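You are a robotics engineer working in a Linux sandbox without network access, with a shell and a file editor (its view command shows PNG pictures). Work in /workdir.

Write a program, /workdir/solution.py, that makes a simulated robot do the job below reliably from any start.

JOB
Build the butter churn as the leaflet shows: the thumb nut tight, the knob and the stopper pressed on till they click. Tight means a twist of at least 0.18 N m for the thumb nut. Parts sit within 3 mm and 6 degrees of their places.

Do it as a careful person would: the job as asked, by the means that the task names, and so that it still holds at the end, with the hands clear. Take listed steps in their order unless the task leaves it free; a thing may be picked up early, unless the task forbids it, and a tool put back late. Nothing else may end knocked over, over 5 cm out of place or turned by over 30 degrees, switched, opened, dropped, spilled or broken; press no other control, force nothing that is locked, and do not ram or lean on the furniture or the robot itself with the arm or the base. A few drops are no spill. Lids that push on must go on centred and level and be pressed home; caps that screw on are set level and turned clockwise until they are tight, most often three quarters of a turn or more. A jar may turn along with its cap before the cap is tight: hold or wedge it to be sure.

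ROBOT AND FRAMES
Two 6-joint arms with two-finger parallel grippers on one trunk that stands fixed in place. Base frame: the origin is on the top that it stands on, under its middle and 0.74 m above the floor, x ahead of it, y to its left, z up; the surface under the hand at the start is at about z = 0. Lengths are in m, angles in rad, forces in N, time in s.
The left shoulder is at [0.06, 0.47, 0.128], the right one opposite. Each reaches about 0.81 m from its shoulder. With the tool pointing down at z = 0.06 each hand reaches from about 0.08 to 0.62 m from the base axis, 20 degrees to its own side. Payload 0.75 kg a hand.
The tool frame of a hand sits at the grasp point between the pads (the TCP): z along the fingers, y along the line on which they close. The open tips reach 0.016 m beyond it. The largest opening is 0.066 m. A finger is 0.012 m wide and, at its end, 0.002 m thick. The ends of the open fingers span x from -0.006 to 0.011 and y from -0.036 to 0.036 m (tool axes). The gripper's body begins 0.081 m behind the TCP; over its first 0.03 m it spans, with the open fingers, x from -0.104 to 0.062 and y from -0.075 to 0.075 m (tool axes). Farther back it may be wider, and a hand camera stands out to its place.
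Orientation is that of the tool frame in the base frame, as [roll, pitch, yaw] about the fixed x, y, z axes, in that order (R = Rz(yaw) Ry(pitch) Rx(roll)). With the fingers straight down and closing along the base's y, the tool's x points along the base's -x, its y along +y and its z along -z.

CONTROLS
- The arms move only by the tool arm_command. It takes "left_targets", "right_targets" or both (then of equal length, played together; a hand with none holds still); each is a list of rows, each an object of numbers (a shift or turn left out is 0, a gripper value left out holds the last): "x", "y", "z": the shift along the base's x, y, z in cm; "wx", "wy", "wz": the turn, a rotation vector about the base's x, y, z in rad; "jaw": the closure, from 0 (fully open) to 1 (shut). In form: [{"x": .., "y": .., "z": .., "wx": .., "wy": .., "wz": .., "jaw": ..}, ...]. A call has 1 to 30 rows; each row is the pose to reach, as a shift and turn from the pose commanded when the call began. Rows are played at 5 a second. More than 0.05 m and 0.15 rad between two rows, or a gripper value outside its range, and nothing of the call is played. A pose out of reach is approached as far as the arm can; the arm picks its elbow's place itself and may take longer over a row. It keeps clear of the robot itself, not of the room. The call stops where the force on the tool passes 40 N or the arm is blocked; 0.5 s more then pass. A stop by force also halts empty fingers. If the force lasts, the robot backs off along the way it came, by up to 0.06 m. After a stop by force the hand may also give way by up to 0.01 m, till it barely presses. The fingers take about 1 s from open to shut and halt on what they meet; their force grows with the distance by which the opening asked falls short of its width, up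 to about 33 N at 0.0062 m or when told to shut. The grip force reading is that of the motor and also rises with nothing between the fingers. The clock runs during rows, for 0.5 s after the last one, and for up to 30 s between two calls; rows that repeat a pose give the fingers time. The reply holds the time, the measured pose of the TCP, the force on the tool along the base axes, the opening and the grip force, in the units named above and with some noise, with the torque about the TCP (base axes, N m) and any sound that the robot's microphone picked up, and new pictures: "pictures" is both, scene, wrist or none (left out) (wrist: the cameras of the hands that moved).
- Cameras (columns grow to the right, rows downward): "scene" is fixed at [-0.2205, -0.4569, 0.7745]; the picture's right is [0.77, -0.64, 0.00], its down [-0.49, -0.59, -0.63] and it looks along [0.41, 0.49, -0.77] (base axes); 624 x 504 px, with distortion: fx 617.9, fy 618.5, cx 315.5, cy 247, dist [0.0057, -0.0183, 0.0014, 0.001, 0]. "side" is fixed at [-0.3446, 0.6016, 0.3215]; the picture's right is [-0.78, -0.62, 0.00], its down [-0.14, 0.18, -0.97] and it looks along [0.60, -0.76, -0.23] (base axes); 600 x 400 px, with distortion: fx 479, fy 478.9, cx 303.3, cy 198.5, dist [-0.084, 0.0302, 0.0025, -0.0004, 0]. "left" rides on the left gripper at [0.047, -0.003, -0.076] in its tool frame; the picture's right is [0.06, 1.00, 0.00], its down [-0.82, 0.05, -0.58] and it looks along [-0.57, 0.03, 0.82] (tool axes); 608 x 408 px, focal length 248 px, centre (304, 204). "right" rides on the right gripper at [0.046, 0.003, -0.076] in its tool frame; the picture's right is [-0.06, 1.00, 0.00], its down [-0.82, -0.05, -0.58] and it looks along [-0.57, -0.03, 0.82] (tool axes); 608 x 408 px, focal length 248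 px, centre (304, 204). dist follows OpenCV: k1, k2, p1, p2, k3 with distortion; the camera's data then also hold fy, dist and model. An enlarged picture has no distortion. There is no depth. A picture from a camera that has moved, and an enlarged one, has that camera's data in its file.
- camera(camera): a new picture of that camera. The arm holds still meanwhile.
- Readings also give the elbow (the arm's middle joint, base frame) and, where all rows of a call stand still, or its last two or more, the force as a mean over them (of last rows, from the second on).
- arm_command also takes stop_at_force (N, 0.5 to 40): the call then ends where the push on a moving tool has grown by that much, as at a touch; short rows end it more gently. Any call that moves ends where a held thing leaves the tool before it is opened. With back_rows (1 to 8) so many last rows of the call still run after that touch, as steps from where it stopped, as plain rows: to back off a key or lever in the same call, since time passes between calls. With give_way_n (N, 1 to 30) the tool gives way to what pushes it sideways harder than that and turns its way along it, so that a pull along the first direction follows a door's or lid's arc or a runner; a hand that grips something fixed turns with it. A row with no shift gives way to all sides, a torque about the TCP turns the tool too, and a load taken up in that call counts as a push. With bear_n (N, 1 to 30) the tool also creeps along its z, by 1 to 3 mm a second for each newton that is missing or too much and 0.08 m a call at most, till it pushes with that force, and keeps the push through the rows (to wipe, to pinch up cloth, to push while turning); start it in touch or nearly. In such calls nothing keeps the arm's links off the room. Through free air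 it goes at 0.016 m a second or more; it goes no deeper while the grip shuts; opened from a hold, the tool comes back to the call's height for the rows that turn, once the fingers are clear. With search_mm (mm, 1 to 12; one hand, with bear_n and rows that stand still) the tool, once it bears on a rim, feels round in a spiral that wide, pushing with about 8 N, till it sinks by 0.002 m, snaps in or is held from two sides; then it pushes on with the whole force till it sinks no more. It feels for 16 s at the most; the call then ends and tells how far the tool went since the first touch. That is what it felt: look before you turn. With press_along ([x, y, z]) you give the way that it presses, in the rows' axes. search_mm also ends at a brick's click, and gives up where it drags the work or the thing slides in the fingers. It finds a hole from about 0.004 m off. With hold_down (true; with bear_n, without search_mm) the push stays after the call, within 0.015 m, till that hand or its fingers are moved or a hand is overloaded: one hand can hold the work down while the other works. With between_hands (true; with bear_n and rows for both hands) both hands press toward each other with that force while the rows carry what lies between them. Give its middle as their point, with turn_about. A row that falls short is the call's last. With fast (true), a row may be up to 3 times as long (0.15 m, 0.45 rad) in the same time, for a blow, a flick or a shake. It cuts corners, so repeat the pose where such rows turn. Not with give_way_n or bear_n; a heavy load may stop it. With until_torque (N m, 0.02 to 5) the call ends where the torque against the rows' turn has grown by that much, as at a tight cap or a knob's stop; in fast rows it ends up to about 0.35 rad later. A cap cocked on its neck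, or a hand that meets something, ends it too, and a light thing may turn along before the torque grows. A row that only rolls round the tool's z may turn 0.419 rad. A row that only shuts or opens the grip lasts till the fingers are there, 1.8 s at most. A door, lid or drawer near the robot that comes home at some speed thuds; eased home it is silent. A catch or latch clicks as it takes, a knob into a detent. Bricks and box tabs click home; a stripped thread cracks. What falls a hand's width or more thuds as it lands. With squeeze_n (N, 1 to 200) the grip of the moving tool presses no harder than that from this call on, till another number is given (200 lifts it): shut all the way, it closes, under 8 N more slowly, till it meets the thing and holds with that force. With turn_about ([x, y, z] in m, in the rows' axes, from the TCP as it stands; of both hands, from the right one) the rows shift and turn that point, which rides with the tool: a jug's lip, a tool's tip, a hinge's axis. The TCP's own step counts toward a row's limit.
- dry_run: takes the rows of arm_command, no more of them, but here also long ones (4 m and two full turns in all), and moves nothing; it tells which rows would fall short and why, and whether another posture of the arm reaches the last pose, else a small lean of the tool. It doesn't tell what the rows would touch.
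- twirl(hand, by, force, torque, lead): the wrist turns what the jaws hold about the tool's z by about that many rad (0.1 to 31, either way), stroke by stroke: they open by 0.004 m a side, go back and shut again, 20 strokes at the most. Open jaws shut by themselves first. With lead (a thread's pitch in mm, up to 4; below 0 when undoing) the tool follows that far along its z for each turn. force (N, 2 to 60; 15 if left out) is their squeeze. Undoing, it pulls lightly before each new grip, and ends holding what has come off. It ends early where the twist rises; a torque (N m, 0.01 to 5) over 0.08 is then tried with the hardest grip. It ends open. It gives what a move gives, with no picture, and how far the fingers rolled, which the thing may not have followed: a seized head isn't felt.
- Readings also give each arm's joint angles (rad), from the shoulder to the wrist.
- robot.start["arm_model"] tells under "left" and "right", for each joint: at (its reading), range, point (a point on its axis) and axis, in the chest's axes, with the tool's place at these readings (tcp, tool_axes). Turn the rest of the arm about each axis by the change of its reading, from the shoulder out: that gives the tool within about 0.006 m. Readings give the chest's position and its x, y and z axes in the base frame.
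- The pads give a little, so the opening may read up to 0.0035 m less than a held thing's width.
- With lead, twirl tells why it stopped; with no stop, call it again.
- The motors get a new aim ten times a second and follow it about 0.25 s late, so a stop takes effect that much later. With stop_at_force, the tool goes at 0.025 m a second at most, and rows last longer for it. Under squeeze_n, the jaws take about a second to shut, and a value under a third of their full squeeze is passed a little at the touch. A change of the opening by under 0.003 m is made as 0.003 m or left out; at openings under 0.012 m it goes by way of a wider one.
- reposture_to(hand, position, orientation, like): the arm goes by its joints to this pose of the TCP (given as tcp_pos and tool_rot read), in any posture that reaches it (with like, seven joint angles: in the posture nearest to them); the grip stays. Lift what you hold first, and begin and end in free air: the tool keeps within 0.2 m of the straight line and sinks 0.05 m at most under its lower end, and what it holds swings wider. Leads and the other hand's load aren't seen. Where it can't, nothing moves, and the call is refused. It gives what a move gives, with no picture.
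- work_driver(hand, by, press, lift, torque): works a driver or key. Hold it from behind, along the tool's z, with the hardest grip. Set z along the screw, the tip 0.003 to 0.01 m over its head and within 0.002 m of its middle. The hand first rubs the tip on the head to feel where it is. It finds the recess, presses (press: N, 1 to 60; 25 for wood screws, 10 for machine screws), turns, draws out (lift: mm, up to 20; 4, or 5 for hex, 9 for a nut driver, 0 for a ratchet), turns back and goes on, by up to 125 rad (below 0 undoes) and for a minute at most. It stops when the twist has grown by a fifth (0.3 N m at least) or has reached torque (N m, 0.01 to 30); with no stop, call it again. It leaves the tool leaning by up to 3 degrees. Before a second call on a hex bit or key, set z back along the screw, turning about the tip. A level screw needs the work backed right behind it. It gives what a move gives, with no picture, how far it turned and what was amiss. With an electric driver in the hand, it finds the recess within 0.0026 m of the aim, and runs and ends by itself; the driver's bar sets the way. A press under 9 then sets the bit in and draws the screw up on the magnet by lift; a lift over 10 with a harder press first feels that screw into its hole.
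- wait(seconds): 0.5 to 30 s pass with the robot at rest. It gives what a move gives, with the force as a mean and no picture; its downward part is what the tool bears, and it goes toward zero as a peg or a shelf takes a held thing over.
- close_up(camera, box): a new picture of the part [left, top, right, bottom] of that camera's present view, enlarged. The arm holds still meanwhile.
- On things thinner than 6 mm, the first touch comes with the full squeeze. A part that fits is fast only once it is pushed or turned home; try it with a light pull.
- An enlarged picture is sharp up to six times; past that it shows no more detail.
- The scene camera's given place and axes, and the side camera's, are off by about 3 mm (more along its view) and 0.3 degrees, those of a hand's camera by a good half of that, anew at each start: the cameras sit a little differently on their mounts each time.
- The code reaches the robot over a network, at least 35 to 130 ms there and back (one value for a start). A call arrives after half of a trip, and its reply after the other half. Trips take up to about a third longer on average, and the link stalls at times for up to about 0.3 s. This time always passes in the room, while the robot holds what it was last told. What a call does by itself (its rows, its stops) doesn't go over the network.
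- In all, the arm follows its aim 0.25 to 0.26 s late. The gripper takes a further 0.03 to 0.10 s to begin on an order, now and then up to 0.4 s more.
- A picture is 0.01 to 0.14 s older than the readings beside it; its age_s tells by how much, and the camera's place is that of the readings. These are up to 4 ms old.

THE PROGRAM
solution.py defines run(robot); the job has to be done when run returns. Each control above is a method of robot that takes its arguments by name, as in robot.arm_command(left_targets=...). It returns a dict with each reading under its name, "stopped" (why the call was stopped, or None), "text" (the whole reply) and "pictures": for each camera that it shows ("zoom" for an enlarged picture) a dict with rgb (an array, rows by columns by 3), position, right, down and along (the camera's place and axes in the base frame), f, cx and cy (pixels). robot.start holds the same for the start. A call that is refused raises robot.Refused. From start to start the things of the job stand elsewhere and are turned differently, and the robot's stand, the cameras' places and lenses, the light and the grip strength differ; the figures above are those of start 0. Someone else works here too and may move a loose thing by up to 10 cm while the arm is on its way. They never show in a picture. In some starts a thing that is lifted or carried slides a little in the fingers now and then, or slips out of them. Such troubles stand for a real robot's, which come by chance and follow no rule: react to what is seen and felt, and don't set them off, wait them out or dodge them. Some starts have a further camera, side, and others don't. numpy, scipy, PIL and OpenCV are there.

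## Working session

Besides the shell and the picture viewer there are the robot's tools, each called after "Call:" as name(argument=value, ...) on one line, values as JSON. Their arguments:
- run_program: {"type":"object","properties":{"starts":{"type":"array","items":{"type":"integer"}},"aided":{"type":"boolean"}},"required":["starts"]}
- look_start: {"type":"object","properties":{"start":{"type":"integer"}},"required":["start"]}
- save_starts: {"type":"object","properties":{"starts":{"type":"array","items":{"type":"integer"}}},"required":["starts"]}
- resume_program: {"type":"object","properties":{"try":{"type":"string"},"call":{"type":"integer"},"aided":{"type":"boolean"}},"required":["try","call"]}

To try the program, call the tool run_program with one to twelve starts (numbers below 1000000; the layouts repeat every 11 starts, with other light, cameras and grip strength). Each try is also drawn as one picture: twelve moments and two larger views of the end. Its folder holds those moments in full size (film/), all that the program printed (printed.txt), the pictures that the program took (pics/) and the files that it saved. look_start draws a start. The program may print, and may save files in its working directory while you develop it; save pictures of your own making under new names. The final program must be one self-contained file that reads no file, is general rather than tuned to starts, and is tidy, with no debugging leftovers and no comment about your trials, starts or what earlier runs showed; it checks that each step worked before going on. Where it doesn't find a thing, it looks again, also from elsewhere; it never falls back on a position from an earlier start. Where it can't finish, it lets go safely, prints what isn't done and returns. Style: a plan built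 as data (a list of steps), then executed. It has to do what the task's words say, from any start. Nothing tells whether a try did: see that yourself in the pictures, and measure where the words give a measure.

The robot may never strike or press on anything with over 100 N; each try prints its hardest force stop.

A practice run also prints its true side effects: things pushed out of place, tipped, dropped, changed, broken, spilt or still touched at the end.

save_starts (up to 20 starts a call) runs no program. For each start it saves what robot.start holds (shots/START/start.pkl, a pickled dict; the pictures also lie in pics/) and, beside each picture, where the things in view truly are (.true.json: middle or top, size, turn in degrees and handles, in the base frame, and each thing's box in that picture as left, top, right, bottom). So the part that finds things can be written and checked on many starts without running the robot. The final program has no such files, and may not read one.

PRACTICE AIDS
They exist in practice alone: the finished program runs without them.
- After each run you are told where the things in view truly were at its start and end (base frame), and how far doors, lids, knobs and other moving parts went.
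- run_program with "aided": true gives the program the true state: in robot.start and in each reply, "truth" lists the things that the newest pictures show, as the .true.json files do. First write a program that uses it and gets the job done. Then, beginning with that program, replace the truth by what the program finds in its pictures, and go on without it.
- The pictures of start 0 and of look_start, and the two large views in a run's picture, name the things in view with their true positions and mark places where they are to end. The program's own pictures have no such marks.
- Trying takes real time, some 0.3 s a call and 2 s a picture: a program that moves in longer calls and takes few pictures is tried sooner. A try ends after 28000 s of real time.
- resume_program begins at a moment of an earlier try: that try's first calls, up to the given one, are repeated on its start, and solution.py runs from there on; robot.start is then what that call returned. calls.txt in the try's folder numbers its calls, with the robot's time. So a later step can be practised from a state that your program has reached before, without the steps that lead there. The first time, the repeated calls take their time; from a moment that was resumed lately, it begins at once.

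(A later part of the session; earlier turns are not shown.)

Call:
resume_program(try="026_start804", call=463, aided=true)

```text
start 804: the program ran to its end; ended at 1075 s after 308 calls; force stops 0; side effects: none; picture: runs/033_start804/film.png
truly, at the start (base frame, m): churn pot middle [0.19, -0.036, 0.058], turned -80.0 degrees; churn shaft middle [0.26, -0.311, 0.081], turned -88.0 degrees; wooden dasher middle [0.249, 0.24, 0.016], turned -86.0 degrees; blue spacer middle [0.257, -0.201, 0.011], turned -88.0 degrees; wooden dasher middle [0.243, 0.143, 0.016], turned -86.0 degrees; churn lid middle [0.114, 0.208, 0.018], turned -86.0 degrees; white bush middle [0.204, -0.258, 0.014], turned -88.0 degrees; red crank middle [0.077, -0.257, 0.016], turned -88.0 degrees; steel washer middle [0.139, -0.322, 0.016], turned -88.0 degrees; green stopper middle [0.155, 0.113, 0.016], turned -86.0 degrees; thumb nut middle [0.139, -0.255, 0.012], turned -88.0 degrees; black knob middle [0.142, -0.198, 0.021], turned -88.0 degrees; napkin middle [0.315, 0.443, 0.02], its own corners [[0.324, 0.457, 0.001], [0.218, 0.387, 0.003], [0.215, 0.483, 0.008], [0.319, 0.418, 0.054]], 19% lying open; shaft tray middle [0.169, -0.259, 0.011], turned -88.0 degrees; dasher tray middle [0.17, 0.186, 0.007], turned -86.0 degrees; churn leaflet middle [0.474, -0.049, 0.133], turned -86.0 degrees
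truly, at the end (base frame, m): churn pot middle [0.205, -0.036, 0.058], turned -81.0 degrees; churn shaft middle [0.206, -0.036, 0.097], turned 54.0 degrees; churn lid middle [0.206, -0.036, 0.122], turned 31.0 degrees; white bush middle [0.207, -0.036, 0.134], turned 146.0 degrees; red crank middle [0.222, -0.016, 0.157], turned 52.0 degrees; steel washer middle [0.206, -0.036, 0.158], turned 29.0 degrees; green stopper middle [0.237, -0.018, 0.126], turned -73.0 degrees; thumb nut middle [0.207, -0.036, 0.167], turned -16.0 degrees; black knob middle [0.061, -0.205, 0.021], turned -95.0 degrees; shaft tray middle [0.169, -0.259, 0.011], turned -88.0 degrees; dasher tray middle [0.17, 0.186, 0.007], turned -86.0 degrees; napkin middle [0.315, 0.443, 0.02], its own corners [[0.324, 0.457, 0.001], [0.218, 0.387, 0.003], [0.215, 0.483, 0.008], [0.319, 0.418, 0.054]], 19% lying open; churn leaflet middle [0.474, -0.049, 0.133], turned -86.0 degrees
5.0 crank -155.0 rel 0.0 nut-shaft 108.0 tq 0.09 pot [0.205, -0.037, 0.058] lid [1, 1] nut [1, 1] tilt 0/5
R dip 6 F 5.3/8.7 sank 1.6 h 162.4 hand -90 nut 133.0 shaft -159.0 crank -159.0 rel 0.0 nut-shaft 292.0 tq 0.05 pot [0.205, -0.037, 0.058] lid [1, 1] nut [1, 2] tilt 1/3
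R dip 6 F 5.2/4.2 sank 2.0 h 161.8 hand -90 nut -47.0 shaft -162.0 crank -162.0 rel 0.0 nut-shaft 115.0 tq 0.04 pot [0.205, -0.036, 0.058] lid [1, 1] nut [1, 1] tilt 1/1
R dip 6 F 5.5/8.3 sank 1.3 h 161.4 hand -90 nut 133.0 shaft -172.0 crank -172.0 rel 0.0 nut-shaft 305.0 tq 0.01 pot [0.205, -0.036, 0.058] lid [1, 0] nut [1, -1] tilt 0/0
R dip 6 F 4.6/13.3 sank 0.8 h 160.8 hand -44 nut 44.0 shaft 106.0 crank 105.0 rel -1.0 nut-shaft 298.0 tq 0.1 pot [0.205, -0.036, 0.058] lid [1, 0] nut [2, -1] tilt 1/1
R dip 6 F 7.6/4.2 sank 1.1 h 160.8 hand -44 nut -45.0 shaft 18.0 crank 17.0 rel -1.0 nut-shaft 297.0 tq 0.08 pot [0.205, -0.036, 0.058] lid [1, 0] nut [2, -1] tilt 1/1
R dip 6 F 8.3/4.9 sank 1.1 h 160.7 hand -44 nut -134.0 shaft -71.0 crank -72.0 rel -1.0 nut-shaft 297.0 tq 0.09 pot [0.205, -0.036, 0.058] lid [1, 0] nut [3, 1] tilt 1/1
R dip 6 F 8.8/10.9 sank 1.0 h 160.8 hand -45 nut 138.0 shaft -156.0 crank -157.0 rel -1.0 nut-shaft 294.0 tq 0.09 pot [0.205, -0.036, 0.058] lid [1, 0] nut [3, 1] tilt 1/1
R dip 6 F 3.4/8.8 sank 0.7 h 161.0 hand -44 nut 51.0 shaft 117.0 crank 116.0 rel -1.0 nut-shaft 294.0 tq 0.09 pot [0.205, -0.036, 0.058] lid [1, 0] nut [1, 1] tilt 0/0
R dip 6 F 7.7/7.9 sank 0.8 h 160.7 hand -44 nut -35.0 shaft 32.0 crank 31.0 rel -1.0 nut-shaft 293.0 tq 0.09 pot [0.205, -0.036, 0.058] lid [1, 0] nut [2, 0] tilt 1/1
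R dip 6 F 12.7/13.4 sank 1.1 h 160.8 hand -45 nut -122.0 shaft -55.0 crank -57.0 rel -2.0 nut-shaft 293.0 tq 0.04 pot [0.205, -0.036, 0.058] lid [1, 0] nut [3, 1] tilt 1/1
R dip 6 F 12.6/7.9 sank 0.5 h 160.8 hand -44 nut 149.0 shaft -144.0 crank -145.0 rel -1.0 nut-shaft 293.0 tq 0.1 pot [0.205, -0.036, 0.058] lid [1, 0] nut [2, -1] tilt 1/1
R dip 6 F 8.4/7.0 sank 1.4 h 160.9 hand -90 nut -29.0 shaft 40.0 crank 38.0 rel -2.0 nut-shaft 291.0 tq 0.09 pot [0.205, -0.036, 0.058] lid [1, 0] nut [1, -1] tilt 1/1
R dip 6 F 7.1/7.1 sank 3.8 h 160.9 hand -90 nut 162.0 shaft -129.0 crank -130.0 rel -1.0 nut-shaft 291.0 tq 0.08 pot [0.205, -0.036, 0.058] lid [1, 0] nut [1, 1] tilt 0/0
R dip 6 F 8.7/8.6 sank 1.7 h 161.0 hand -90 nut -16.0 shaft 54.0 crank 52.0 rel -2.0 nut-shaft 290.0 tq 0.07 pot [0.205, -0.036, 0.058] lid [1, 0] nut [2, 0] tilt 1/1
end #771 t 1075.2
```

```bash
cd /workdir && ls && wc -l src/* && cat src/i_build* 
```

```text
cal1.py
cal2.py
cal3.py
cal4.py
crankgrip.py
crankopt.py
crankslip.py
debug.txt
dev.py
devtail.py
exp_drop.py
exp_inject.py
exp_play.py
exp_push.py
explib.py
explink.py
fing.py
geo.py
gs.py
held2.py
hole.py
j2.py
j3.py
j4.py
jl.py
mk.sh
mock.py
pics
pin1.py
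res.py
runs
scan.py
scores.py
sheet.py
shots
show.py
slides.py
slips.py
solution.py
src
start0
t1.py
t2.py
t3.py
t4.py
t5.py
t6.py
tc.py
tk.py
tq.py
tq2.py
tq3.py
tq4.py
tune.py
v
   83 src/a_head.py
  259 src/b_arm.py
  122 src/c_shapes.py
   49 src/d_parts.py
  262 src/e_vision.py
  137 src/f_hand.py
  118 src/g_plan.py
  249 src/h_bench.py
  712 src/i_build.py
 1991 total


# ---------------------------------------------------------------- carrying out the steps

TIP_REACH = 16 * MM
TIP = UP * TIP_REACH
TRIES = 8


class Task:
    """One step of the plan as it is carried out. After a setback it recovers and is performed again."""

    def __init__(self, bench, step, part="pot"):
        self.bench, self.step = bench, step
        self.hand, self.thing = bench.hands[step.hand], bench.things[part]

    def choose(self, options, spared, opening=None):
        """The cheapest choice of (cost, choice, poses) whose poses the hand reaches, clear of all but the spared."""
        hand, ranked = self.hand, []
        for cost, choice, goals in options:
            path = [hand.solve(goal, margin=0.02) for goal in goals]
            if all(joints is not None for joints in path):
                gap = self.bench.gaps(hand, path, spared, opening).min()
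                if gap > -8 * MM:
                    ranked.append((cost + max(12 - gap / MM, 0) / 3 + max(map(hand.strain, path)), choice, goals))
        for spare, (_, choice, goals) in itertools.product((8 * MM, 0), sorted(ranked, key=lambda option: option[0])[:12]):
            with suppress(Setback):
                path = self.bench.route(hand, goals[0], opening)
                inward = unit((hand.chain.points[0] - goals[-1][:3, 3]) * [1, 1, 0]) - UP
                if hand.permits(path + hand.line(shifted(goals[-1], inward * spare), 20 * MM, path[-1])):
                    return choice
        raise Setback(f"no pose of the {hand.side} hand suits the {self.thing.name}")

    def align(self, aim, point, watch, tolerance, above=0.0):
        """Moves, looks and corrects till a point of the tool is in line with where the aim has it, and so far above."""
        hand = self.hand

        def error():
            return apply(aim(), point()) + UP * above - apply(hand.pose, point())

        for _ in range(3):
            tilt = np.linalg.norm(turn_vector(aim()[:3, :3] @ hand.pose[:3, :3].T)[:2])
            far_off = tilt > 1.8 * DEG or np.linalg.norm(error()[:2]) > 4 * MM or abs(error()[2]) > 7 * MM
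            if far_off and hand.solve(shifted(aim(), UP * above), hand.joints) is not None:
                hand.move(shifted(aim(), UP * above), 10 * MM)
            for _ in range(2):
                if abs(error()[2]) > 1.5 * MM:
                    hand.dip(-error()[2])
            hand.trim(point(), aim(), 0.65 * tolerance)
            watch()
            if np.linalg.norm(hand.miss(point(), aim())[:2]) < tolerance and abs(error()[2]) < 2.5 * MM:
                return

    def rise(self):
        """Takes the fingertips, and what they hold, straight up to over all that stands near them."""
        hand, tips = self.hand, apply(self.hand.pose, TIP)
        near = [top[2] for top, radius in self.bench.columns() if np.linalg.norm((top - tips)[:2]) < radius + 60 * MM]
        level = max(near + [40 * MM]) + 12 * MM
        lowest = min(tips[2], hand.held.pose[2, 3] if hand.held else np.inf)
        if lowest < level - 3 * MM:
            try:
                hand.move(shifted(hand.pose, UP * (level - lowest)), 12 * MM, learn=False)
            except Setback:
                hand.dip(lowest - level, learn=False)

    def recover(self):
        self.rise()

    def abandon(self):
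        self.recover()


class Surveying(Task):
    def perform(self):
        self.bench.survey(self.step)


class Shifting(Task):
    OPENING = 28 * MM

    def pinch(self, angle, side, lean, shift):
        rotation = hand_rotation(angle + side * 90 * DEG, lean)
        tips = self.thing.centre + turn(UP * angle)[:, 0] * self.thing.shape.face_radii.mean() - UP * 14 * MM + shift
        return pose(tips - rotation @ [3 * MM, 0, TIP_REACH], rotation)

    def way(self, margin):
        """The shift that brings the pot so far inside its limits."""
        place, low, high = self.thing.centre[:2], np.array(self.step.low) * MM, np.array(self.step.high) * MM
        return np.r_[np.where((place < low) | (place > high), np.clip(place, low + margin, high - margin) - place, 0), 0]

    def slide(self):
        bench, hand, pot = self.bench, self.hand, self.thing
        way, options = self.way(10 * MM), []
        for choice in itertools.product(np.arange(0, 360, 30) * DEG, (1, -1), (0, 12 * DEG)):
            goals = [self.pinch(*choice, shift) for shift in (UP * 80 * MM, 0, way)]
            options.append((2 * abs(unit(way) @ goals[0][:3, 0]) + 0.3 * abs(yaw_of(goals[0])) + choice[2], choice, goals))
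        choice = self.choose(options, bench.stack, self.OPENING)
        bench.travel(hand, self.pinch(*choice, UP * 80 * MM), self.OPENING)
        expected = pot.centre
        if not bench.sight(hand, pot, 20 * MM) or np.linalg.norm(pot.centre - expected) > 15 * MM:
            return
        hand.move(self.pinch(*choice, 0), 12 * MM)
        hand.grip(0, 25)
        if hand.opening < 6 * MM:
            hand.move(shifted(hand.pose, way), 4 * MM, learn=False)
            bench.shift_with(pot, Snapshot(hand), shifted(pot.pose, way))
            pot.stay += 1
        hand.grip(self.OPENING)
        hand.move(shifted(hand.pose, UP * 80 * MM), 15 * MM)

    def perform(self):
        if self.thing.frame is None:
            self.bench.find_churn(self.hand)
        for _ in range(3):
            if self.way(0).any():
                self.bench.rest(self.bench.other(self.hand))
                self.slide()
                self.bench.find_churn(self.hand)

    def recover(self):
        self.hand.grip(self.OPENING)
        self.rise()


class Setting(Task):
    """Takes a part and sets it on its seat."""

    def __init__(self, bench, step):
        super().__init__(bench, step, step.part)
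        self.grip, self.opening = step.grip, (step.grip.width + 16) * MM
        self.gate = step.gates[0]
        self.stance = self.home = None
        self.tried = []
        self.angle = self.held_score = self.setbacks = 0
        self.touching = False

    @property
    def guide(self):
        return self.bench.things[self.gate.guide]

    # ------------------------------------------------------------ taking

    def grasp(self, lift, stance=None):
        """The hand's pose so far over its hold. The fingertips can't pass the foot of a part that is off its holder."""
        yaw, lean, sway = stance or self.stance
        placed, tips = self.thing.pose, self.grip.tips * MM
        if self.thing.astray and abs(placed[2, 3] - FEET[self.thing.name] * MM) > 4 * MM:
            tips = max(tips, 0.5 * MM)
        rotation = swing(UP, placed[:3, 2]) @ hand_rotation(yaw + (heading(placed) if self.grip.yaws else 0), lean, sway)
        return pose(apply(placed, UP * (tips + lift)) - rotation @ [self.grip.pad * MM, 0, TIP_REACH], rotation)

    def choose_stance(self, lift):
        grip, options = self.grip, []
        for yaw, lean, sway in itertools.product(grip.yaws or range(-120, 121, 20), grip.leans, grip.sways):
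            stance = (yaw * DEG, lean * DEG, sway * DEG)
            goals = [self.grasp(height, stance) for height in (lift, 0)]
            twist = yaw_of(goals[0]) if grip.facing is None else wrap((yaw - grip.facing) * DEG)
            tried = sum(abs(wrap(stance[0] - old, np.pi)) < 25 * DEG for old in self.tried)
            unevenness = 0.25 * abs(sway) + 3 * abs(goals[0][2, 1])
            options.append((0.5 * grip.leans.index(lean) + unevenness + abs(twist) + 2 * tried, stance, goals))
        self.stance = self.choose(options, [self.thing] + self.bench.under(self.thing.centre), self.opening)

    def find_part(self):
        """Looks for the part on its tray, round the pot and on the lid; tells whether it is found."""
        bench, hand, thing = self.bench, self.hand, self.thing
        bench.survey(TRAYS[hand.side])
        if thing.frame is None and not bench.search(hand, [thing], POT_LOOKOUTS) and bench.base.name == "lid":
            thing.foot = LID_DECK * MM
            bench.search(hand, [thing], POT_LOOKOUTS[:3])
        return thing.frame is not None

    def hover_over_part(self, lift):
        """Brings the open hand over the part, wherever it now is."""
        bench, hand, thing = self.bench, self.hand, self.thing
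        for _ in range(3):
            if thing.frame is None and not self.find_part():
                break
            self.choose_stance(lift)
            bench.travel(hand, self.grasp(lift), self.opening)
            expected = thing.centre
            if not bench.sight(hand, thing, 20 * MM, np.pi if thing.shape.radius < 20 * MM else 20 * DEG):
                thing.frame = None
            elif np.linalg.norm(thing.centre - expected) < 25 * MM:
                return
        self.count_as_lost()
        raise Setback(f"the {thing.name} isn't found")

    def watch_part(self):
        view = self.hand.look(self.thing.surroundings(8 * MM, max(self.thing.shape.face[2] - 70 * MM, 0)))
        if not self.bench.see(view, self.thing, 5 * MM, 3 * MM, 1.5 * DEG, 6 * DEG):
            raise Setback(f"the {self.thing.name} is no longer under the hand")

    def is_gripped(self):
        return -5.5 * MM < self.hand.opening - self.grip.width * MM < 2.5 * MM

    def take(self):
        bench, hand, thing, grip = self.bench, self.hand, self.thing, self.grip
        over = thing.shape.height - grip.tips * MM + 5 * MM
        self.hover_over_part(over + 25 * MM)
        self.tried.append(self.stance[0])
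        for lift, tolerance in ((over, 2.5 * MM), (0, 1.2 * MM)):
            self.align(lambda: self.grasp(lift), lambda: TIP, self.watch_part, tolerance)
        stood, on_stack = thing.pose, bench.under(thing.centre)
        self.home = self.home if on_stack else stood
        hand.grip(0, grip.squeeze)
        if not self.is_gripped():
            raise Setback(f"the fingers missed the {thing.name}")
        hand.held, self.held_score, self.touching, self.setbacks = thing, 1.0, False, 0
        thing.place(hand, stood)
        thing.astray = False
        thing.local = shifted(thing.local, [0, -apply(thing.local, UP * grip.tips * MM)[1], 0])
        hand.move(shifted(hand.pose, UP * 40 * MM), 10 * MM)
        self.watch_held(hand.look(thing.surroundings(6 * MM)))
        if thing.name in HOLDERS:
            radius, height = np.array(HOLDERS[thing.name]) * MM
            bench.holders.setdefault(thing.name, (np.r_[stood[:2, 3], height], radius))
        if on_stack:
            self.rise()

    def slips(self):
        """The poses to which the part may have slid or tipped in the fingers."""
        thing, pads = self.thing, self.hand.pose @ pose(0.75 * TIP)
        for drop in np.arange(0, min(thing.shape.height - self.grip.tips * MM, 30 * MM), 5 * MM):
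            yield shifted(thing.pose, -UP * drop)
        for axis in np.array([(1, 0, 0), (-1, 0, 0), (0, 1, 0), (0, -1, 0)]):
            yield pads @ pose(rotation=turn(axis * 10 * DEG)) @ inverse(pads) @ thing.pose

    def watch_held(self, view):
        """Finds how the part sits in the fingers. The more it seems to have tipped, the better that has to fit."""
        bench, thing = self.bench, self.thing
        if not self.is_gripped():
            raise Setback(f"the {thing.name} has slipped out")
        fit = bench.match(view, thing, thing.pose, 1.5 * MM, 1.5 * MM, 0.7 * DEG, 3 * DEG)
        if fit.score < 0.9 * self.held_score:
            axis = (inverse(view.frame.pose) @ thing.pose)[:3, 2]
            fits = [bench.match(view, thing, guess, 6 * MM, 8 * MM, 6 * DEG, 20 * DEG) for guess in self.slips()]
            fit = max([fit] + fits, key=lambda other: other.score - 0.02 * (other is not fit) - 0.3 * np.linalg.norm(other.pose[:3, 2] - axis))
        if not bench.holds_up(thing, fit) and fit.score < 0.75 * self.held_score:
            raise Setback(f"the {thing.name} isn't seen in the fingers")
        self.held_score = fit.score
        thing.place(self.hand, view.frame.pose @ fit.pose)

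    # ------------------------------------------------------------ building in

    def seat(self, height, angle=None):
        """The part's pose with its foot at a height over the table, in line with its guide."""
        angle = self.angle if angle is None else angle
        if self.step.key is not None:
            angle += heading(self.bench.things["shaft"].pose) + self.step.key * DEG
        return pose(apply(self.guide.pose, [self.step.radius * MM, 0, height - self.guide.foot]), turn(UP * angle))

    def carry(self, height, angle=None):
        return self.seat(height, angle) @ inverse(self.thing.local)

    def height(self):
        """How high the part's foot is over the table."""
        return self.thing.pose[2, 3] - self.guide.pose[2, 3] + self.guide.foot

    def stand_off(self, angle):
        goal = self.carry(self.bench.top + 22 * MM, angle)
        if self.step.beside:
            goal = self.carry(self.bench.top + 22 * MM, angle - yaw_of(goal))
            return shifted(goal, [0, self.step.beside * MM * (1 if self.hand.side == "left" else -1), 0])
        return shifted(goal, turn(UP * yaw_of(goal))[:, 0] * self.step.ahead * MM)

    def choose_angle(self):
        step, options = self.step, []
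        for angle in np.arange(0, 360, 15 if step.key is None else 60) * DEG:
            goals = [self.stand_off(angle), self.carry(self.bench.top, angle), self.carry((step.foot + step.drop) * MM, angle)]
            cost = abs(yaw_of(goals[1])) if step.heading is None else abs(wrap(angle - step.heading * DEG))
            options.append((cost, angle, goals[bool(step.beside):]))
        self.angle = self.choose(options, self.bench.under(self.seat(self.bench.top)[:3, 3]))

    def inspect_stack(self, guide):
        """Looks at the pot or its lid, then closer at a guide on its axis; tells whether they are where they were."""
        bench, hand, base = self.bench, self.hand, self.bench.base
        if not bench.sight(hand, base, 25 * MM):
            return False
        if guide is base:
            return not (self.step.radius and hand.held) or bench.find_hole(hand, base)
        guide.place(base.frame, pose(base.pose[:3, 3] + UP * (guide.foot - base.foot), turn(UP * heading(guide.pose))))
        lowest = max(guide.shape.height - (55 if base.name == "pot" else 30) * MM, 0)
        view = hand.look(guide.surroundings(18 * MM if base.name == "pot" else 8 * MM, lowest))
< truncated lines 351-435 >
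... thing.stay += 1
        bench.stack.append(thing)
        bench.things["shaft"].hinge = None if bench.things["bush"] in bench.stack else UP * 9 * MM

    def put_on(self):
        self.lower((self.step.foot + self.step.drop) * MM)
        self.release(self.step.foot * MM)

    def unstack(self):
        """Counts the part as loose again, so that it is taken anew."""
        self.bench.stack.remove(self.thing)
        self.thing.foot = self.thing.pose[2, 3]

    def fasten(self):
        """A part that is merely set only has to be down on its seat."""
        self.check_seat(7.5 * MM)

    def look_at_seat(self):
        """Finds the part on the stack; tells how far from its seat it is."""
        thing = self.thing
        self.rise()
        expected, to_gate = thing.pose, self.step.gates[0].height * MM - self.height()
        for lift in [0, 8 * MM, 16 * MM] + [to_gate] * int(to_gate > 20 * MM):
            thing.place(thing.frame, shifted(expected, UP * lift))
            view = self.hand.look(thing.surroundings(10 * MM, max(thing.shape.face[2] - 70 * MM, 0)))
            if self.bench.see(view, thing, 8 * MM, 6 * MM, 3 * DEG, 30 * DEG if lift else 10 * DEG, alone=True):
                return (thing.pose - self.seat(thing.foot))[:3, 3]
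        thing.place(thing.frame, expected)
        if self.setbacks > 1:
            self.unstack()
            self.count_as_lost()
        raise Setback(f"the {thing.name} isn't seen on the churn")

    def check_seat(self, leeway):
        """A part that is beside its seat, canted or more than the leeway over it has to be taken anew."""
        error = self.look_at_seat()
        if np.linalg.norm(error[:2]) > 10 * MM or error[2] > leeway or not self.thing.is_level:
            self.unstack()
            raise Setback(f"the {self.thing.name} isn't down on its seat")

    def perform(self):
        """Goes on from wherever the part is: loose, in the hand or on the stack."""
        bench = self.bench
        if self.thing not in bench.stack:
            bench.rest(bench.other(self.hand))
            if bench.base.frame is None:
                bench.find_churn(self.hand)
            if not self.hand.held:
                self.take()
            self.hover_over_stack()
            self.line_up(bench.top + 7 * MM, 1.5 * MM, 0.0)
            self.touching = True
            for gate in self.step.gates:
                self.pass_gate(gate)
            self.put_on()
        self.fasten()
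        self.withdraw()

    def withdraw(self):
        self.rise()

    def put_back(self):
        hand, goal = self.hand, self.home @ inverse(self.thing.local)
        self.bench.travel(hand, shifted(goal, UP * 40 * MM))
        with suppress(Setback):
            hand.move(shifted(goal, UP * MM), 8 * MM)
        hand.grip(self.opening)
        hand.held = None
        self.count_as_lost()
        self.rise()

    def count_as_lost(self):
        self.thing.frame, self.thing.foot, self.thing.astray = None, FEET[self.thing.name] * MM, True

    def recover(self):
        """Gets the hand clear. A part that fails again is taken anew, or looked for elsewhere if it isn't on the stack."""
        bench, hand, thing = self.bench, self.hand, self.thing
        self.setbacks += 1
        if hand.held:
            hand.call("wait", seconds=1)
        if hand.held and not self.is_gripped():
            if self.touching or bench.under(thing.centre):
                self.release(self.step.foot * MM)
            else:
                hand.held = None
                self.count_as_lost()
        if not hand.held and hand.opening > 2 * MM:
            hand.grip(max(hand.opening, (self.grip.width + 10) * MM))
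        self.withdraw()
        if hand.held and bench.base.name == "pot":
            Shifting(bench, replace(RECENTRE_POT, hand=bench.other(hand).side)).perform()
        if hand.held and self.setbacks > 1 and thing.name not in HOLDERS:
            self.put_back()
        if not hand.held and self.setbacks > 2 and thing.foot == FEET[thing.name] * MM:
            self.count_as_lost()
        if thing in bench.stack:
            bench.find_churn(hand)
            if thing is not bench.base and self.inspect_stack(self.guide):
                thing.place(self.guide.frame, self.seat(self.height()))

    def abandon(self):
        with suppress(Setback):
            self.recover()
        if self.hand.held:
            self.put_back()


class Pressing(Setting):
    """Sets a part into its fit and presses it home with the shut fingers."""

    FORCES = (10, 14, 18, 21, 24, 27, 30)

    def __init__(self, bench, step):
        super().__init__(bench, step)
        bench.link.sounds.clear()

    def has_clicked(self):
        return any(word in sound for sound in self.bench.link.sounds for word in ("snap", "click"))

    def put_on(self):
        self.release(self.height())

    def fingertips_on(self, stance, lift):
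        rotation = hand_rotation(*stance)
        return pose(apply(self.thing.pose, UP * (self.thing.shape.height + lift)) - rotation @ TIP, rotation)

    def fasten(self):
        hand, options = self.hand, []
        if self.has_clicked():
            return
        self.check_seat(14 * MM)
        for twist, lean in itertools.product(np.array([0, -20, 20, -40, 40]) * DEG, np.array([6, 12, 18, 24]) * DEG):
            stance = (yaw_of(hand.pose) + twist, lean)
            options.append((5 * lean + abs(twist), stance, [self.fingertips_on(stance, lift) for lift in (35 * MM, 0)]))
        stance = self.choose(options, [self.thing, self.guide], 0.0)
        self.bench.travel(hand, self.fingertips_on(stance, 35 * MM), 0.0)
        hand.grip(0, 33)
        self.align(lambda: self.fingertips_on(stance, 7 * MM), lambda: TIP, lambda: None, 1 * MM)
        hand.dip(7 * MM, learn=False)
        for force in self.FORCES:
            if not self.has_clicked():
                hand.send([hand.command] * 10, bear_n=force, press_along=[0, 0, -1])
        hand.dip(-45 * MM, learn=False)
        hand.forget_command()
        self.rise()
        hand.grip(45 * MM)
        if not self.has_clicked():
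            raise Setback(f"the {self.thing.name} hasn't clicked")
        self.thing.place(Snapshot(hand), self.seat(self.thing.foot))


class Blocker:
    """The shut fingers of a free hand stand in the crank's way, so that the shaft can't turn with the nut."""

    RADIUS, HEIGHT = 36 * MM, 151 * MM

    def __init__(self, bench, hand):
        self.bench, self.hand = bench, hand
        self.centre = self.angle = None
        self.near = False

    def stance(self, out, rise=0.0, lean=78 * DEG):
        rotation = hand_rotation(self.angle, lean)
        tips = np.r_[self.centre[:2], self.HEIGHT + rise] + turn(UP * self.angle)[:, 0] * (self.RADIUS + out)
        return pose(tips - rotation @ [3 * MM, 0, TIP_REACH], rotation)

    def go_in(self):
        bench, hand = self.bench, self.hand
        crank = heading(bench.things["crank"].pose)
        self.angle = next(angle for angle in np.array([80, 90, 70, 60, 100, 50]) * DEG if abs(wrap(angle - crank)) > 24 * DEG)
        self.centre = bench.base.centre
        bench.travel(hand, self.stance(118 * MM, 40 * MM, 20 * DEG), 0.0)
        self.near = True
        hand.move(self.stance(58 * MM, 15 * MM))
        for out in (30 * MM, 0):
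            self.centre = bench.glance(hand)
            hand.move(self.stance(out), 8 * MM)

    def go_out(self):
        if self.near:
            self.hand.move(self.stance(58 * MM, 15 * MM), 12 * MM)
            self.hand.move(self.stance(118 * MM, 40 * MM, 20 * DEG))
            self.near = False
            self.bench.rest(self.hand)


class Screwing(Setting):
    """Sets the nut on its thread and turns it by half turns, and near its seat by short strokes in which the fingers
    close across the blocker's push. Then it turns the freed crank on, by the nut, to where its pin is easy to reach."""

    TORQUE, WRIST_FRICTION, STIFFNESS, WINDUP = 0.28, 0.05, 0.26, 30 * DEG
    STROKES, CRANK_HEADING = 36, -35 * DEG

    def __init__(self, bench, step):
        super().__init__(bench, step)
        self.blocker = Blocker(bench, bench.other(self.hand))
        self.tight, self.twist = False, 0.0

    def put_on(self):
        """An upright hand starts the thread at once; a leaning one lets go, to take the nut anew."""
        leaning = any(self.stance[1:])
        self.hand.dip(3 * MM, 0 if leaning else -90 * DEG - yaw_of(self.hand.pose), learn=False, until_torque=self.TORQUE)
        self.release(self.height())
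        if leaning:
            self.rise()

    def regrip(self):
        rotation = hand_rotation(yaw_of(self.hand.pose))
        return pose(np.r_[self.thing.centre[:2], self.seat((self.step.foot + 7) * MM)[2, 3]] - rotation @ TIP, rotation)

    def watch_nut(self):
        base = self.bench.base
        view = self.hand.look(base.surroundings(2 * MM, base.shape.face[2]))
        any(self.bench.see(view, base, span, 1.5 * MM, 0.5 * DEG) for span in (8 * MM, 25 * MM))
        if not self.bench.see(view, self.thing, 3 * MM, 4 * MM, 1 * DEG, alone=True):
            raise Setback("the nut isn't seen on the shaft")

    def stroke(self, angle, middle=0.0):
        """Grips the nut anew and turns it, through a middle yaw, and notes the twist that it bears at the end."""
        hand = self.hand
        hand.dip(-2 * MM, middle - angle / 2 - yaw_of(hand.pose), learn=False)
        self.watch_nut()
        if np.linalg.norm(hand.miss(TIP, self.regrip())[:2]) > 1.5 * MM or abs((self.regrip() - hand.pose)[2, 3]) > 2.5 * MM:
            self.align(self.regrip, lambda: TIP, self.watch_nut, 1.5 * MM)
        hand.grip(0, 200)
        if not self.is_gripped():
            raise Setback("the fingers missed the nut")
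        turned = hand.dip(2 * MM, angle, learn=False, until_torque=self.TORQUE * (1 if angle < 0 else 1.5))
        self.twist = hand.read("wrist_torque")[2] - self.WRIST_FRICTION if turned else self.TORQUE
        if not self.is_gripped():
            raise Setback("the nut has slipped out of the fingers")
        hand.grip(self.opening)

    def tighten(self):
        """Turns the nut till it clearly bears, then on by the angle that the full torque asks. If it bears before
        it is down on the washer, it is eased off again."""
        for _ in range(self.STROKES):
            bearing = self.twist > 0.4 * self.TORQUE
            missing = (self.TORQUE - self.twist) / self.STIFFNESS + self.WINDUP
            if bearing or self.height() < (self.step.foot + 2.2) * MM:
                self.stroke(-np.clip(missing, self.WINDUP, 70 * DEG), 90 * DEG)
            else:
                self.stroke(-np.pi)
            if bearing and self.twist > 0.75 * self.TORQUE:
                if self.height() < (self.step.foot + 3) * MM:
                    return
                self.stroke(np.pi)
        raise Setback("the nut doesn't get tight")

    def fasten(self):
        hand, crank = self.hand, self.bench.things["crank"]
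        if self.tight:
            return
        if np.linalg.norm((self.regrip() - hand.pose)[:3, 3]) > 15 * MM:
            self.bench.travel(hand, shifted(self.regrip(), UP * 25 * MM), self.opening)
            self.check_seat(14 * MM)
            self.align(self.regrip, lambda: TIP, self.watch_nut, 2.5 * MM, 25 * MM)
        self.blocker.go_in()
        self.tighten()
        self.tight = True
        self.blocker.go_out()
        self.stroke(self.CRANK_HEADING - self.blocker.angle - 15 * DEG)
        crank.place(crank.frame, spun(crank.pose, self.CRANK_HEADING - heading(crank.pose)))

    def withdraw(self):
        self.rise()
        self.hand.dip(0, -yaw_of(self.hand.pose))
        self.blocker.go_out()

    def recover(self):
        super().recover()
        if self.thing in self.bench.stack:
            self.inspect_stack(self.bench.things["crank"])


class Nudging(Task):
    """Pushes the lid by its rim, from the crank's side, with the shut fingers, so that the shaft stands upright."""

    GAP, EDGE = 8 * MM, np.array([8.3 * MM, 0, TIP_REACH])

    def __init__(self, bench, step):
        super().__init__(bench, step, "lid")

    def beside_rim(self, angle, lean, out, rise=0.0):
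        rotation = hand_rotation(angle, lean)
        edge = self.thing.centre + turn(UP * angle)[:, 0] * (self.thing.shape.radius + out) + UP * (rise - 6 * MM)
        return pose(edge - rotation @ self.EDGE, rotation)

    def watch_lid(self):
        view = self.hand.look(self.thing.surroundings(4 * MM, self.thing.shape.face[2]))
        if not any(self.bench.see(view, self.thing, span, 3 * MM, 1 * DEG) for span in (8 * MM, 25 * MM)):
            raise Setback("the lid isn't seen beside the fingers")

    def perform(self):
        bench, hand, lid = self.bench, self.hand, self.thing
        crank, options = heading(bench.things["crank"].pose), []
        for aside, lean in itertools.product(np.array([-25, 25, -40, 40]) * DEG, np.array([25, 30, 35]) * DEG):
            goals = [self.beside_rim(crank + aside, lean, *place) for place in ((30 * MM, 50 * MM), (self.GAP, 0))]
            options.append((3 * abs(aside) + 3 * lean, (crank + aside, lean), goals))
        stance = self.choose(options, [part for part in bench.stack if part.name != "knob"], 0.0)
        bench.travel(hand, self.beside_rim(*stance, 30 * MM, 50 * MM), 0.0)
        self.watch_lid()
        self.align(lambda: self.beside_rim(*stance, self.GAP), lambda: self.EDGE, self.watch_lid, 2 * MM)
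        start, before = hand.pose, lid.centre
        hand.move(self.beside_rim(*stance, -self.step.push * MM), 3 * MM, learn=False)
        hand.move(start, 5 * MM, learn=False)
        self.watch_lid()
        self.rise()
        if (before - lid.centre) @ turn(UP * stance[0])[:, 0] < self.step.least * MM:
            raise Setback("the lid hasn't moved back")

    def recover(self):
        self.rise()
        self.bench.find_churn(self.hand)


TASKS = {"survey": Surveying, "shift": Shifting, "set": Setting, "press": Pressing, "screw": Screwing, "nudge": Nudging}


def carry_out(task):
    """Tries a task till it is done; gives the last setback if it can't be."""
    for attempt in range(1, TRIES + 1):
        try:
            return task.perform()
        except Setback as setback:
            with suppress(Setback):
                task.recover() if attempt < TRIES else task.abandon()
            if attempt == TRIES:
                return setback


def execute(bench, plan):
    for index, step in enumerate(plan):
        setback = carry_out(TASKS[step.kind](bench, step))
        if setback and isinstance(step, Step):
            left = [later.part for later in plan[index:] if isinstance(later, Step)]
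            print(f"Not done: {', '.join(left)} ({setback}).")
            break
    for hand in bench.hands.values():
        with suppress(Setback):
            bench.rest(hand)


def run(robot):
    execute(Bench(robot), PLAN)
```

```bash
cd /workdir && cat exp_push.py && cat mk.sh && cat res.py && cat src/g_plan*
```

```text
Thing.astray = False
def report(bench, tag):
    T = {}
    for cam in ("scene", "right"):
        bench.link.call("camera", camera=cam)
        T.update({k: v[0] for k, v in NOW["truth"].items()})
    g = lambda k, f: T[k][f] if k in T else np.nan
    o = lambda k: np.round((np.array(T[k]["centre"]) - T["pot"]["centre"])[:2] * 1e3).astype(int).tolist() if k in T and "pot" in T else None
    h = bench.hands["right"]
    print(f"R {tag} hand {yaw_of(h.pose) / DEG:.0f} nut {g('nut', 'yaw')} shaft {g('shaft', 'yaw')} crank {g('crank', 'yaw')} rel {wrap(g('crank', 'yaw') - g('shaft', 'yaw'), 60)} nut-shaft {(g('nut', 'yaw') - g('shaft', 'yaw')) % 360}"
          f" tq {h.read('wrist_torque')[2]} pot {g('pot', 'centre')} lid {o('lid')} nut {o('nut')} tilt {g('shaft', 'tilt')}/{g('crank', 'tilt')}")

def pushed_stroke(t, mode, amount, angle=-np.pi):
    hand = t.hand
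    hand.dip(-2 * MM, -angle / 2 - yaw_of(hand.pose), learn=False); t.watch_nut()
    t.align(t.regrip, lambda: TIP, t.watch_nut, 1.5 * MM)
    hand.grip(0, 200); z = hand.pose[2, 3]
    if mode == "dip":
        hand.dip(amount * MM, learn=False); f0 = hand.read("contact_force")[2]
        step = np.array([0, 0, 0, 0, 0, angle * np.sign(hand.slopes(np.zeros(3))[5, 5])])
        hand.send([hand.command + s * step for s in hand.shares(abs(angle) / 0.12)], until_torque=0.28)
    else:
        hand.send([hand.command] * 5, bear_n=amount, press_along=[0, 0, -1], hold_down=True); f0 = hand.read("contact_force")[2]
        step = np.array([0, 0, 0, 0, 0, angle * np.sign(hand.slopes(np.zeros(3))[5, 5])])
        hand.send([hand.command + s * step for s in hand.shares(abs(angle) / 0.12)], bear_n=amount, press_along=[0, 0, -1])
    report(t.bench, f"{mode} {amount} F {f0}/{hand.read('contact_force')[2]} sank {(z - hand.pose[2, 3]) / MM:.1f} h {t.height() / MM:.1f}")
    hand.grip(t.opening)
def _fasten(t):
    report(t.bench, "start")
    for _ in range(16):
        if t.height() < 161.7 * MM: break
        pushed_stroke(t, "dip", 6)
    for _ in range(8): pushed_stroke(t, "dip", 6, -np.pi / 2)
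    for _ in range(3): pushed_stroke(t, "dip", 6, -np.pi)
Screwing.fasten = _fasten
#!/bin/bash
cd /workdir; cat src/*.py > solution.py; if [ "$1" != final ]; then cat devtail.py >> solution.py; echo "$1" >> solution.py; fi; python3 -c "exec(open('solution.py').read())" && wc -l solution.py
# res.py [last=part] run:start:part ...  -> builds solution.py that resumes at any of these
import sys,glob,pickle,base64,subprocess,json
S=[];last=None
for a in sys.argv[1:]:
    if a.startswith('last='): last=a[5:].replace('_',' '); continue
    run,st,part=a.split(':'); d=glob.glob(f'/workdir/runs/{int(run):03d}_start{st}')[0]
    f=sorted(glob.glob(f'{d}/state_{part}_*.pkl'))[0]; n=int(f[:-4].split('_')[-1])
    r=[e for e in pickle.load(open(d+'/log.pkl','rb'))['log'] if e['n']==n][0]['r']
    S.append((list(map(float,[*r['left_tcp_pos'],*r['right_tcp_pos']])),n,part.replace('_',' '),base64.b64encode(open(f,'rb').read()).decode())); print(d.split('/')[-1],'call',n,'t',r['clock'])
subprocess.run(['./mk.sh',''],cwd='/workdir'); open('/workdir/solution.py','a').write(f'RESUME = lambda robot: resume(robot, {S!r}, {last!r})\n')


# ---------------------------------------------------------------- the plan (lengths in mm, angles in degrees)

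@dataclass(frozen=True)
class Grip:
    """How a part is taken: the height of the fingertips over its foot, its width there, the leans and sways of the
    hand in order of choice, and, if they matter, the hand's possible yaws and its best one from the part's heading."""
    tips: float
    width: float
    leans: tuple = (18, 24, 12, 6, 0, -10)
    yaws: tuple = ()
    facing: float = None
    sways: tuple = (0,)
    squeeze: float = 20
    pad: float = 2.5


@dataclass(frozen=True)
class Survey:
    """A hand finds parts, the plainest first, from lookouts that are given as x and the distance to its own side."""
    hand: str
    parts: tuple
    lookouts: tuple
    kind = "survey"


@dataclass(frozen=True)
class Shift:
    """The pot is slid by its rim, if need be, to within the x and y where both hands reach it well."""
    hand: str
    low: tuple
    high: tuple
    kind = "shift"


@dataclass(frozen=True)
class Nudge:
    """The press on the knob leans the shaft toward the crank and takes the lid along by its play. The lid is pushed
    back so far, and has to go at least so far."""
    hand: str
    push: float
    least: float
    kind = "nudge"


@dataclass(frozen=True)
class Gate:
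    """A close fit: the part that sets its place, the height at which it begins, how well a part has to be centred on
    it and how deep it goes before it counts as in. If the held part hides much of the guide, the stack is followed
    by a landmark, and the guide itself only if enough of it peeps out."""
    guide: str
    height: float
    tolerance: float = 0.8
    depth: float = 3.5
    landmark: str = None
    peeps: bool = False


@dataclass(frozen=True)
class Step:
    """A part goes through its gates to a seat with its foot at a height over the table, radius from the guide's axis.
    It is let go drop above that. key is its angle to the shaft's flats, heading the way it had best point.
    To see the stack, the hand first stands ahead of it or beside it."""
    part: str
    hand: str
    grip: Grip
    foot: float
    gates: tuple
    radius: float = 0.0
    drop: float = 1.0
    key: float = None
    heading: float = None
    ahead: float = 25.0
    beside: float = 0.0
    kind: str = "set"


ACROSS_FLATS = tuple(range(30, 360, 60))
DASHER = Grip(15.5, 26.2, yaws=ACROSS_FLATS)
CRANK = Grip(3, 24, (24, 18, 12, 6, 0), (-20, -10, 0, 10, 20, 25), 15, (0, 3, 6, 9, -6), 33)
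LID_DECK = 124.5
SHOULDER = Gate("shaft", 145)
STUD = Gate("shaft", 174, 0.6, landmark="lid")
PIN = Gate("crank", 168.5, depth=6.5, landmark="lid", peeps=True)
TRAY_LOOKOUTS = ((150, 240), (250, 280), (190, 150), (200, 360), (280, 130), (270, 380))
POT_LOOKOUTS = ((200, 50), (230, 130), (230, -40), (290, 40), (170, 170))
TRAYS = {"left": Survey("left", ("lid", "lower dasher", "upper dasher", "stopper"), TRAY_LOOKOUTS),
         "right": Survey("right", ("nut", "crank", "bush", "spacer", "knob", "shaft", "washer"), TRAY_LOOKOUTS)}
RECENTRE_POT = Shift("right", (186, -74), (240, 3))

PLAN = [
    TRAYS["left"],
    Survey("right", ("pot",), POT_LOOKOUTS),
    TRAYS["right"],
    Shift("right", (193, -66), (232, -5)),
    Step("shaft", "right", Grip(100, 12, (0, 5, 10), ACROSS_FLATS, squeeze=33), 20, (Gate("pot", 37),), drop=0, ahead=0),
    RECENTRE_POT,
    Step("lower dasher", "left", DASHER, 42.5, (SHOULDER,), drop=35, key=0, ahead=45),
    Step("spacer", "right", Grip(4, 24), 66.5, (SHOULDER,), drop=22),
    Step("upper dasher", "left", DASHER, 80.5, (SHOULDER,), drop=3, key=0, ahead=45),
    Step("lid", "left", Grip(19.5, 34, (20, 25, 15), tuple(range(0, 360, 10)), 50), 107.5,
         (Gate("shaft", 145, 1.5), Gate("pot", 115.6, 1.0, landmark="shaft")), heading=25, ahead=0, beside=125),
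    Step("bush", "right", Grip(13, 30), 123.7, (SHOULDER, Gate("lid", 135.5))),
    Step("stopper", "left", Grip(14, 24), 114.5, (Gate("lid", LID_DECK),), radius=34.6, drop=2, kind="press"),
    Step("crank", "right", CRANK, 145, (Gate("shaft", 156),), key=30),
    Step("washer", "right", Grip(-2, 22, squeeze=33), 157, (replace(STUD, peeps=True),), drop=8),
    Step("nut", "right", Grip(5.5, 28.8, (0, 9, 18, 24), pad=0.5), 160, (STUD,), kind="screw"),
    Step("knob", "right", Grip(14, 23), 155, (PIN,), radius=55, drop=4, kind="press"),
    Nudge("right", 6, 2),
]

# The heights at which the parts stand at first, and the radius and height of the holders that some stand on.
FEET = {"pot": 0, "shaft": 4, "lower dasher": 4, "spacer": 4, "upper dasher": 4, "lid": 4, "bush": 4, "stopper": 4,
        "crank": 4, "washer": 14, "nut": 4, "knob": 4}
HOLDERS = {"shaft": (17, 22), "washer": (8, 17)}
LOOKOUT_HEIGHT = 225
REST = (200, 300, 240)
```

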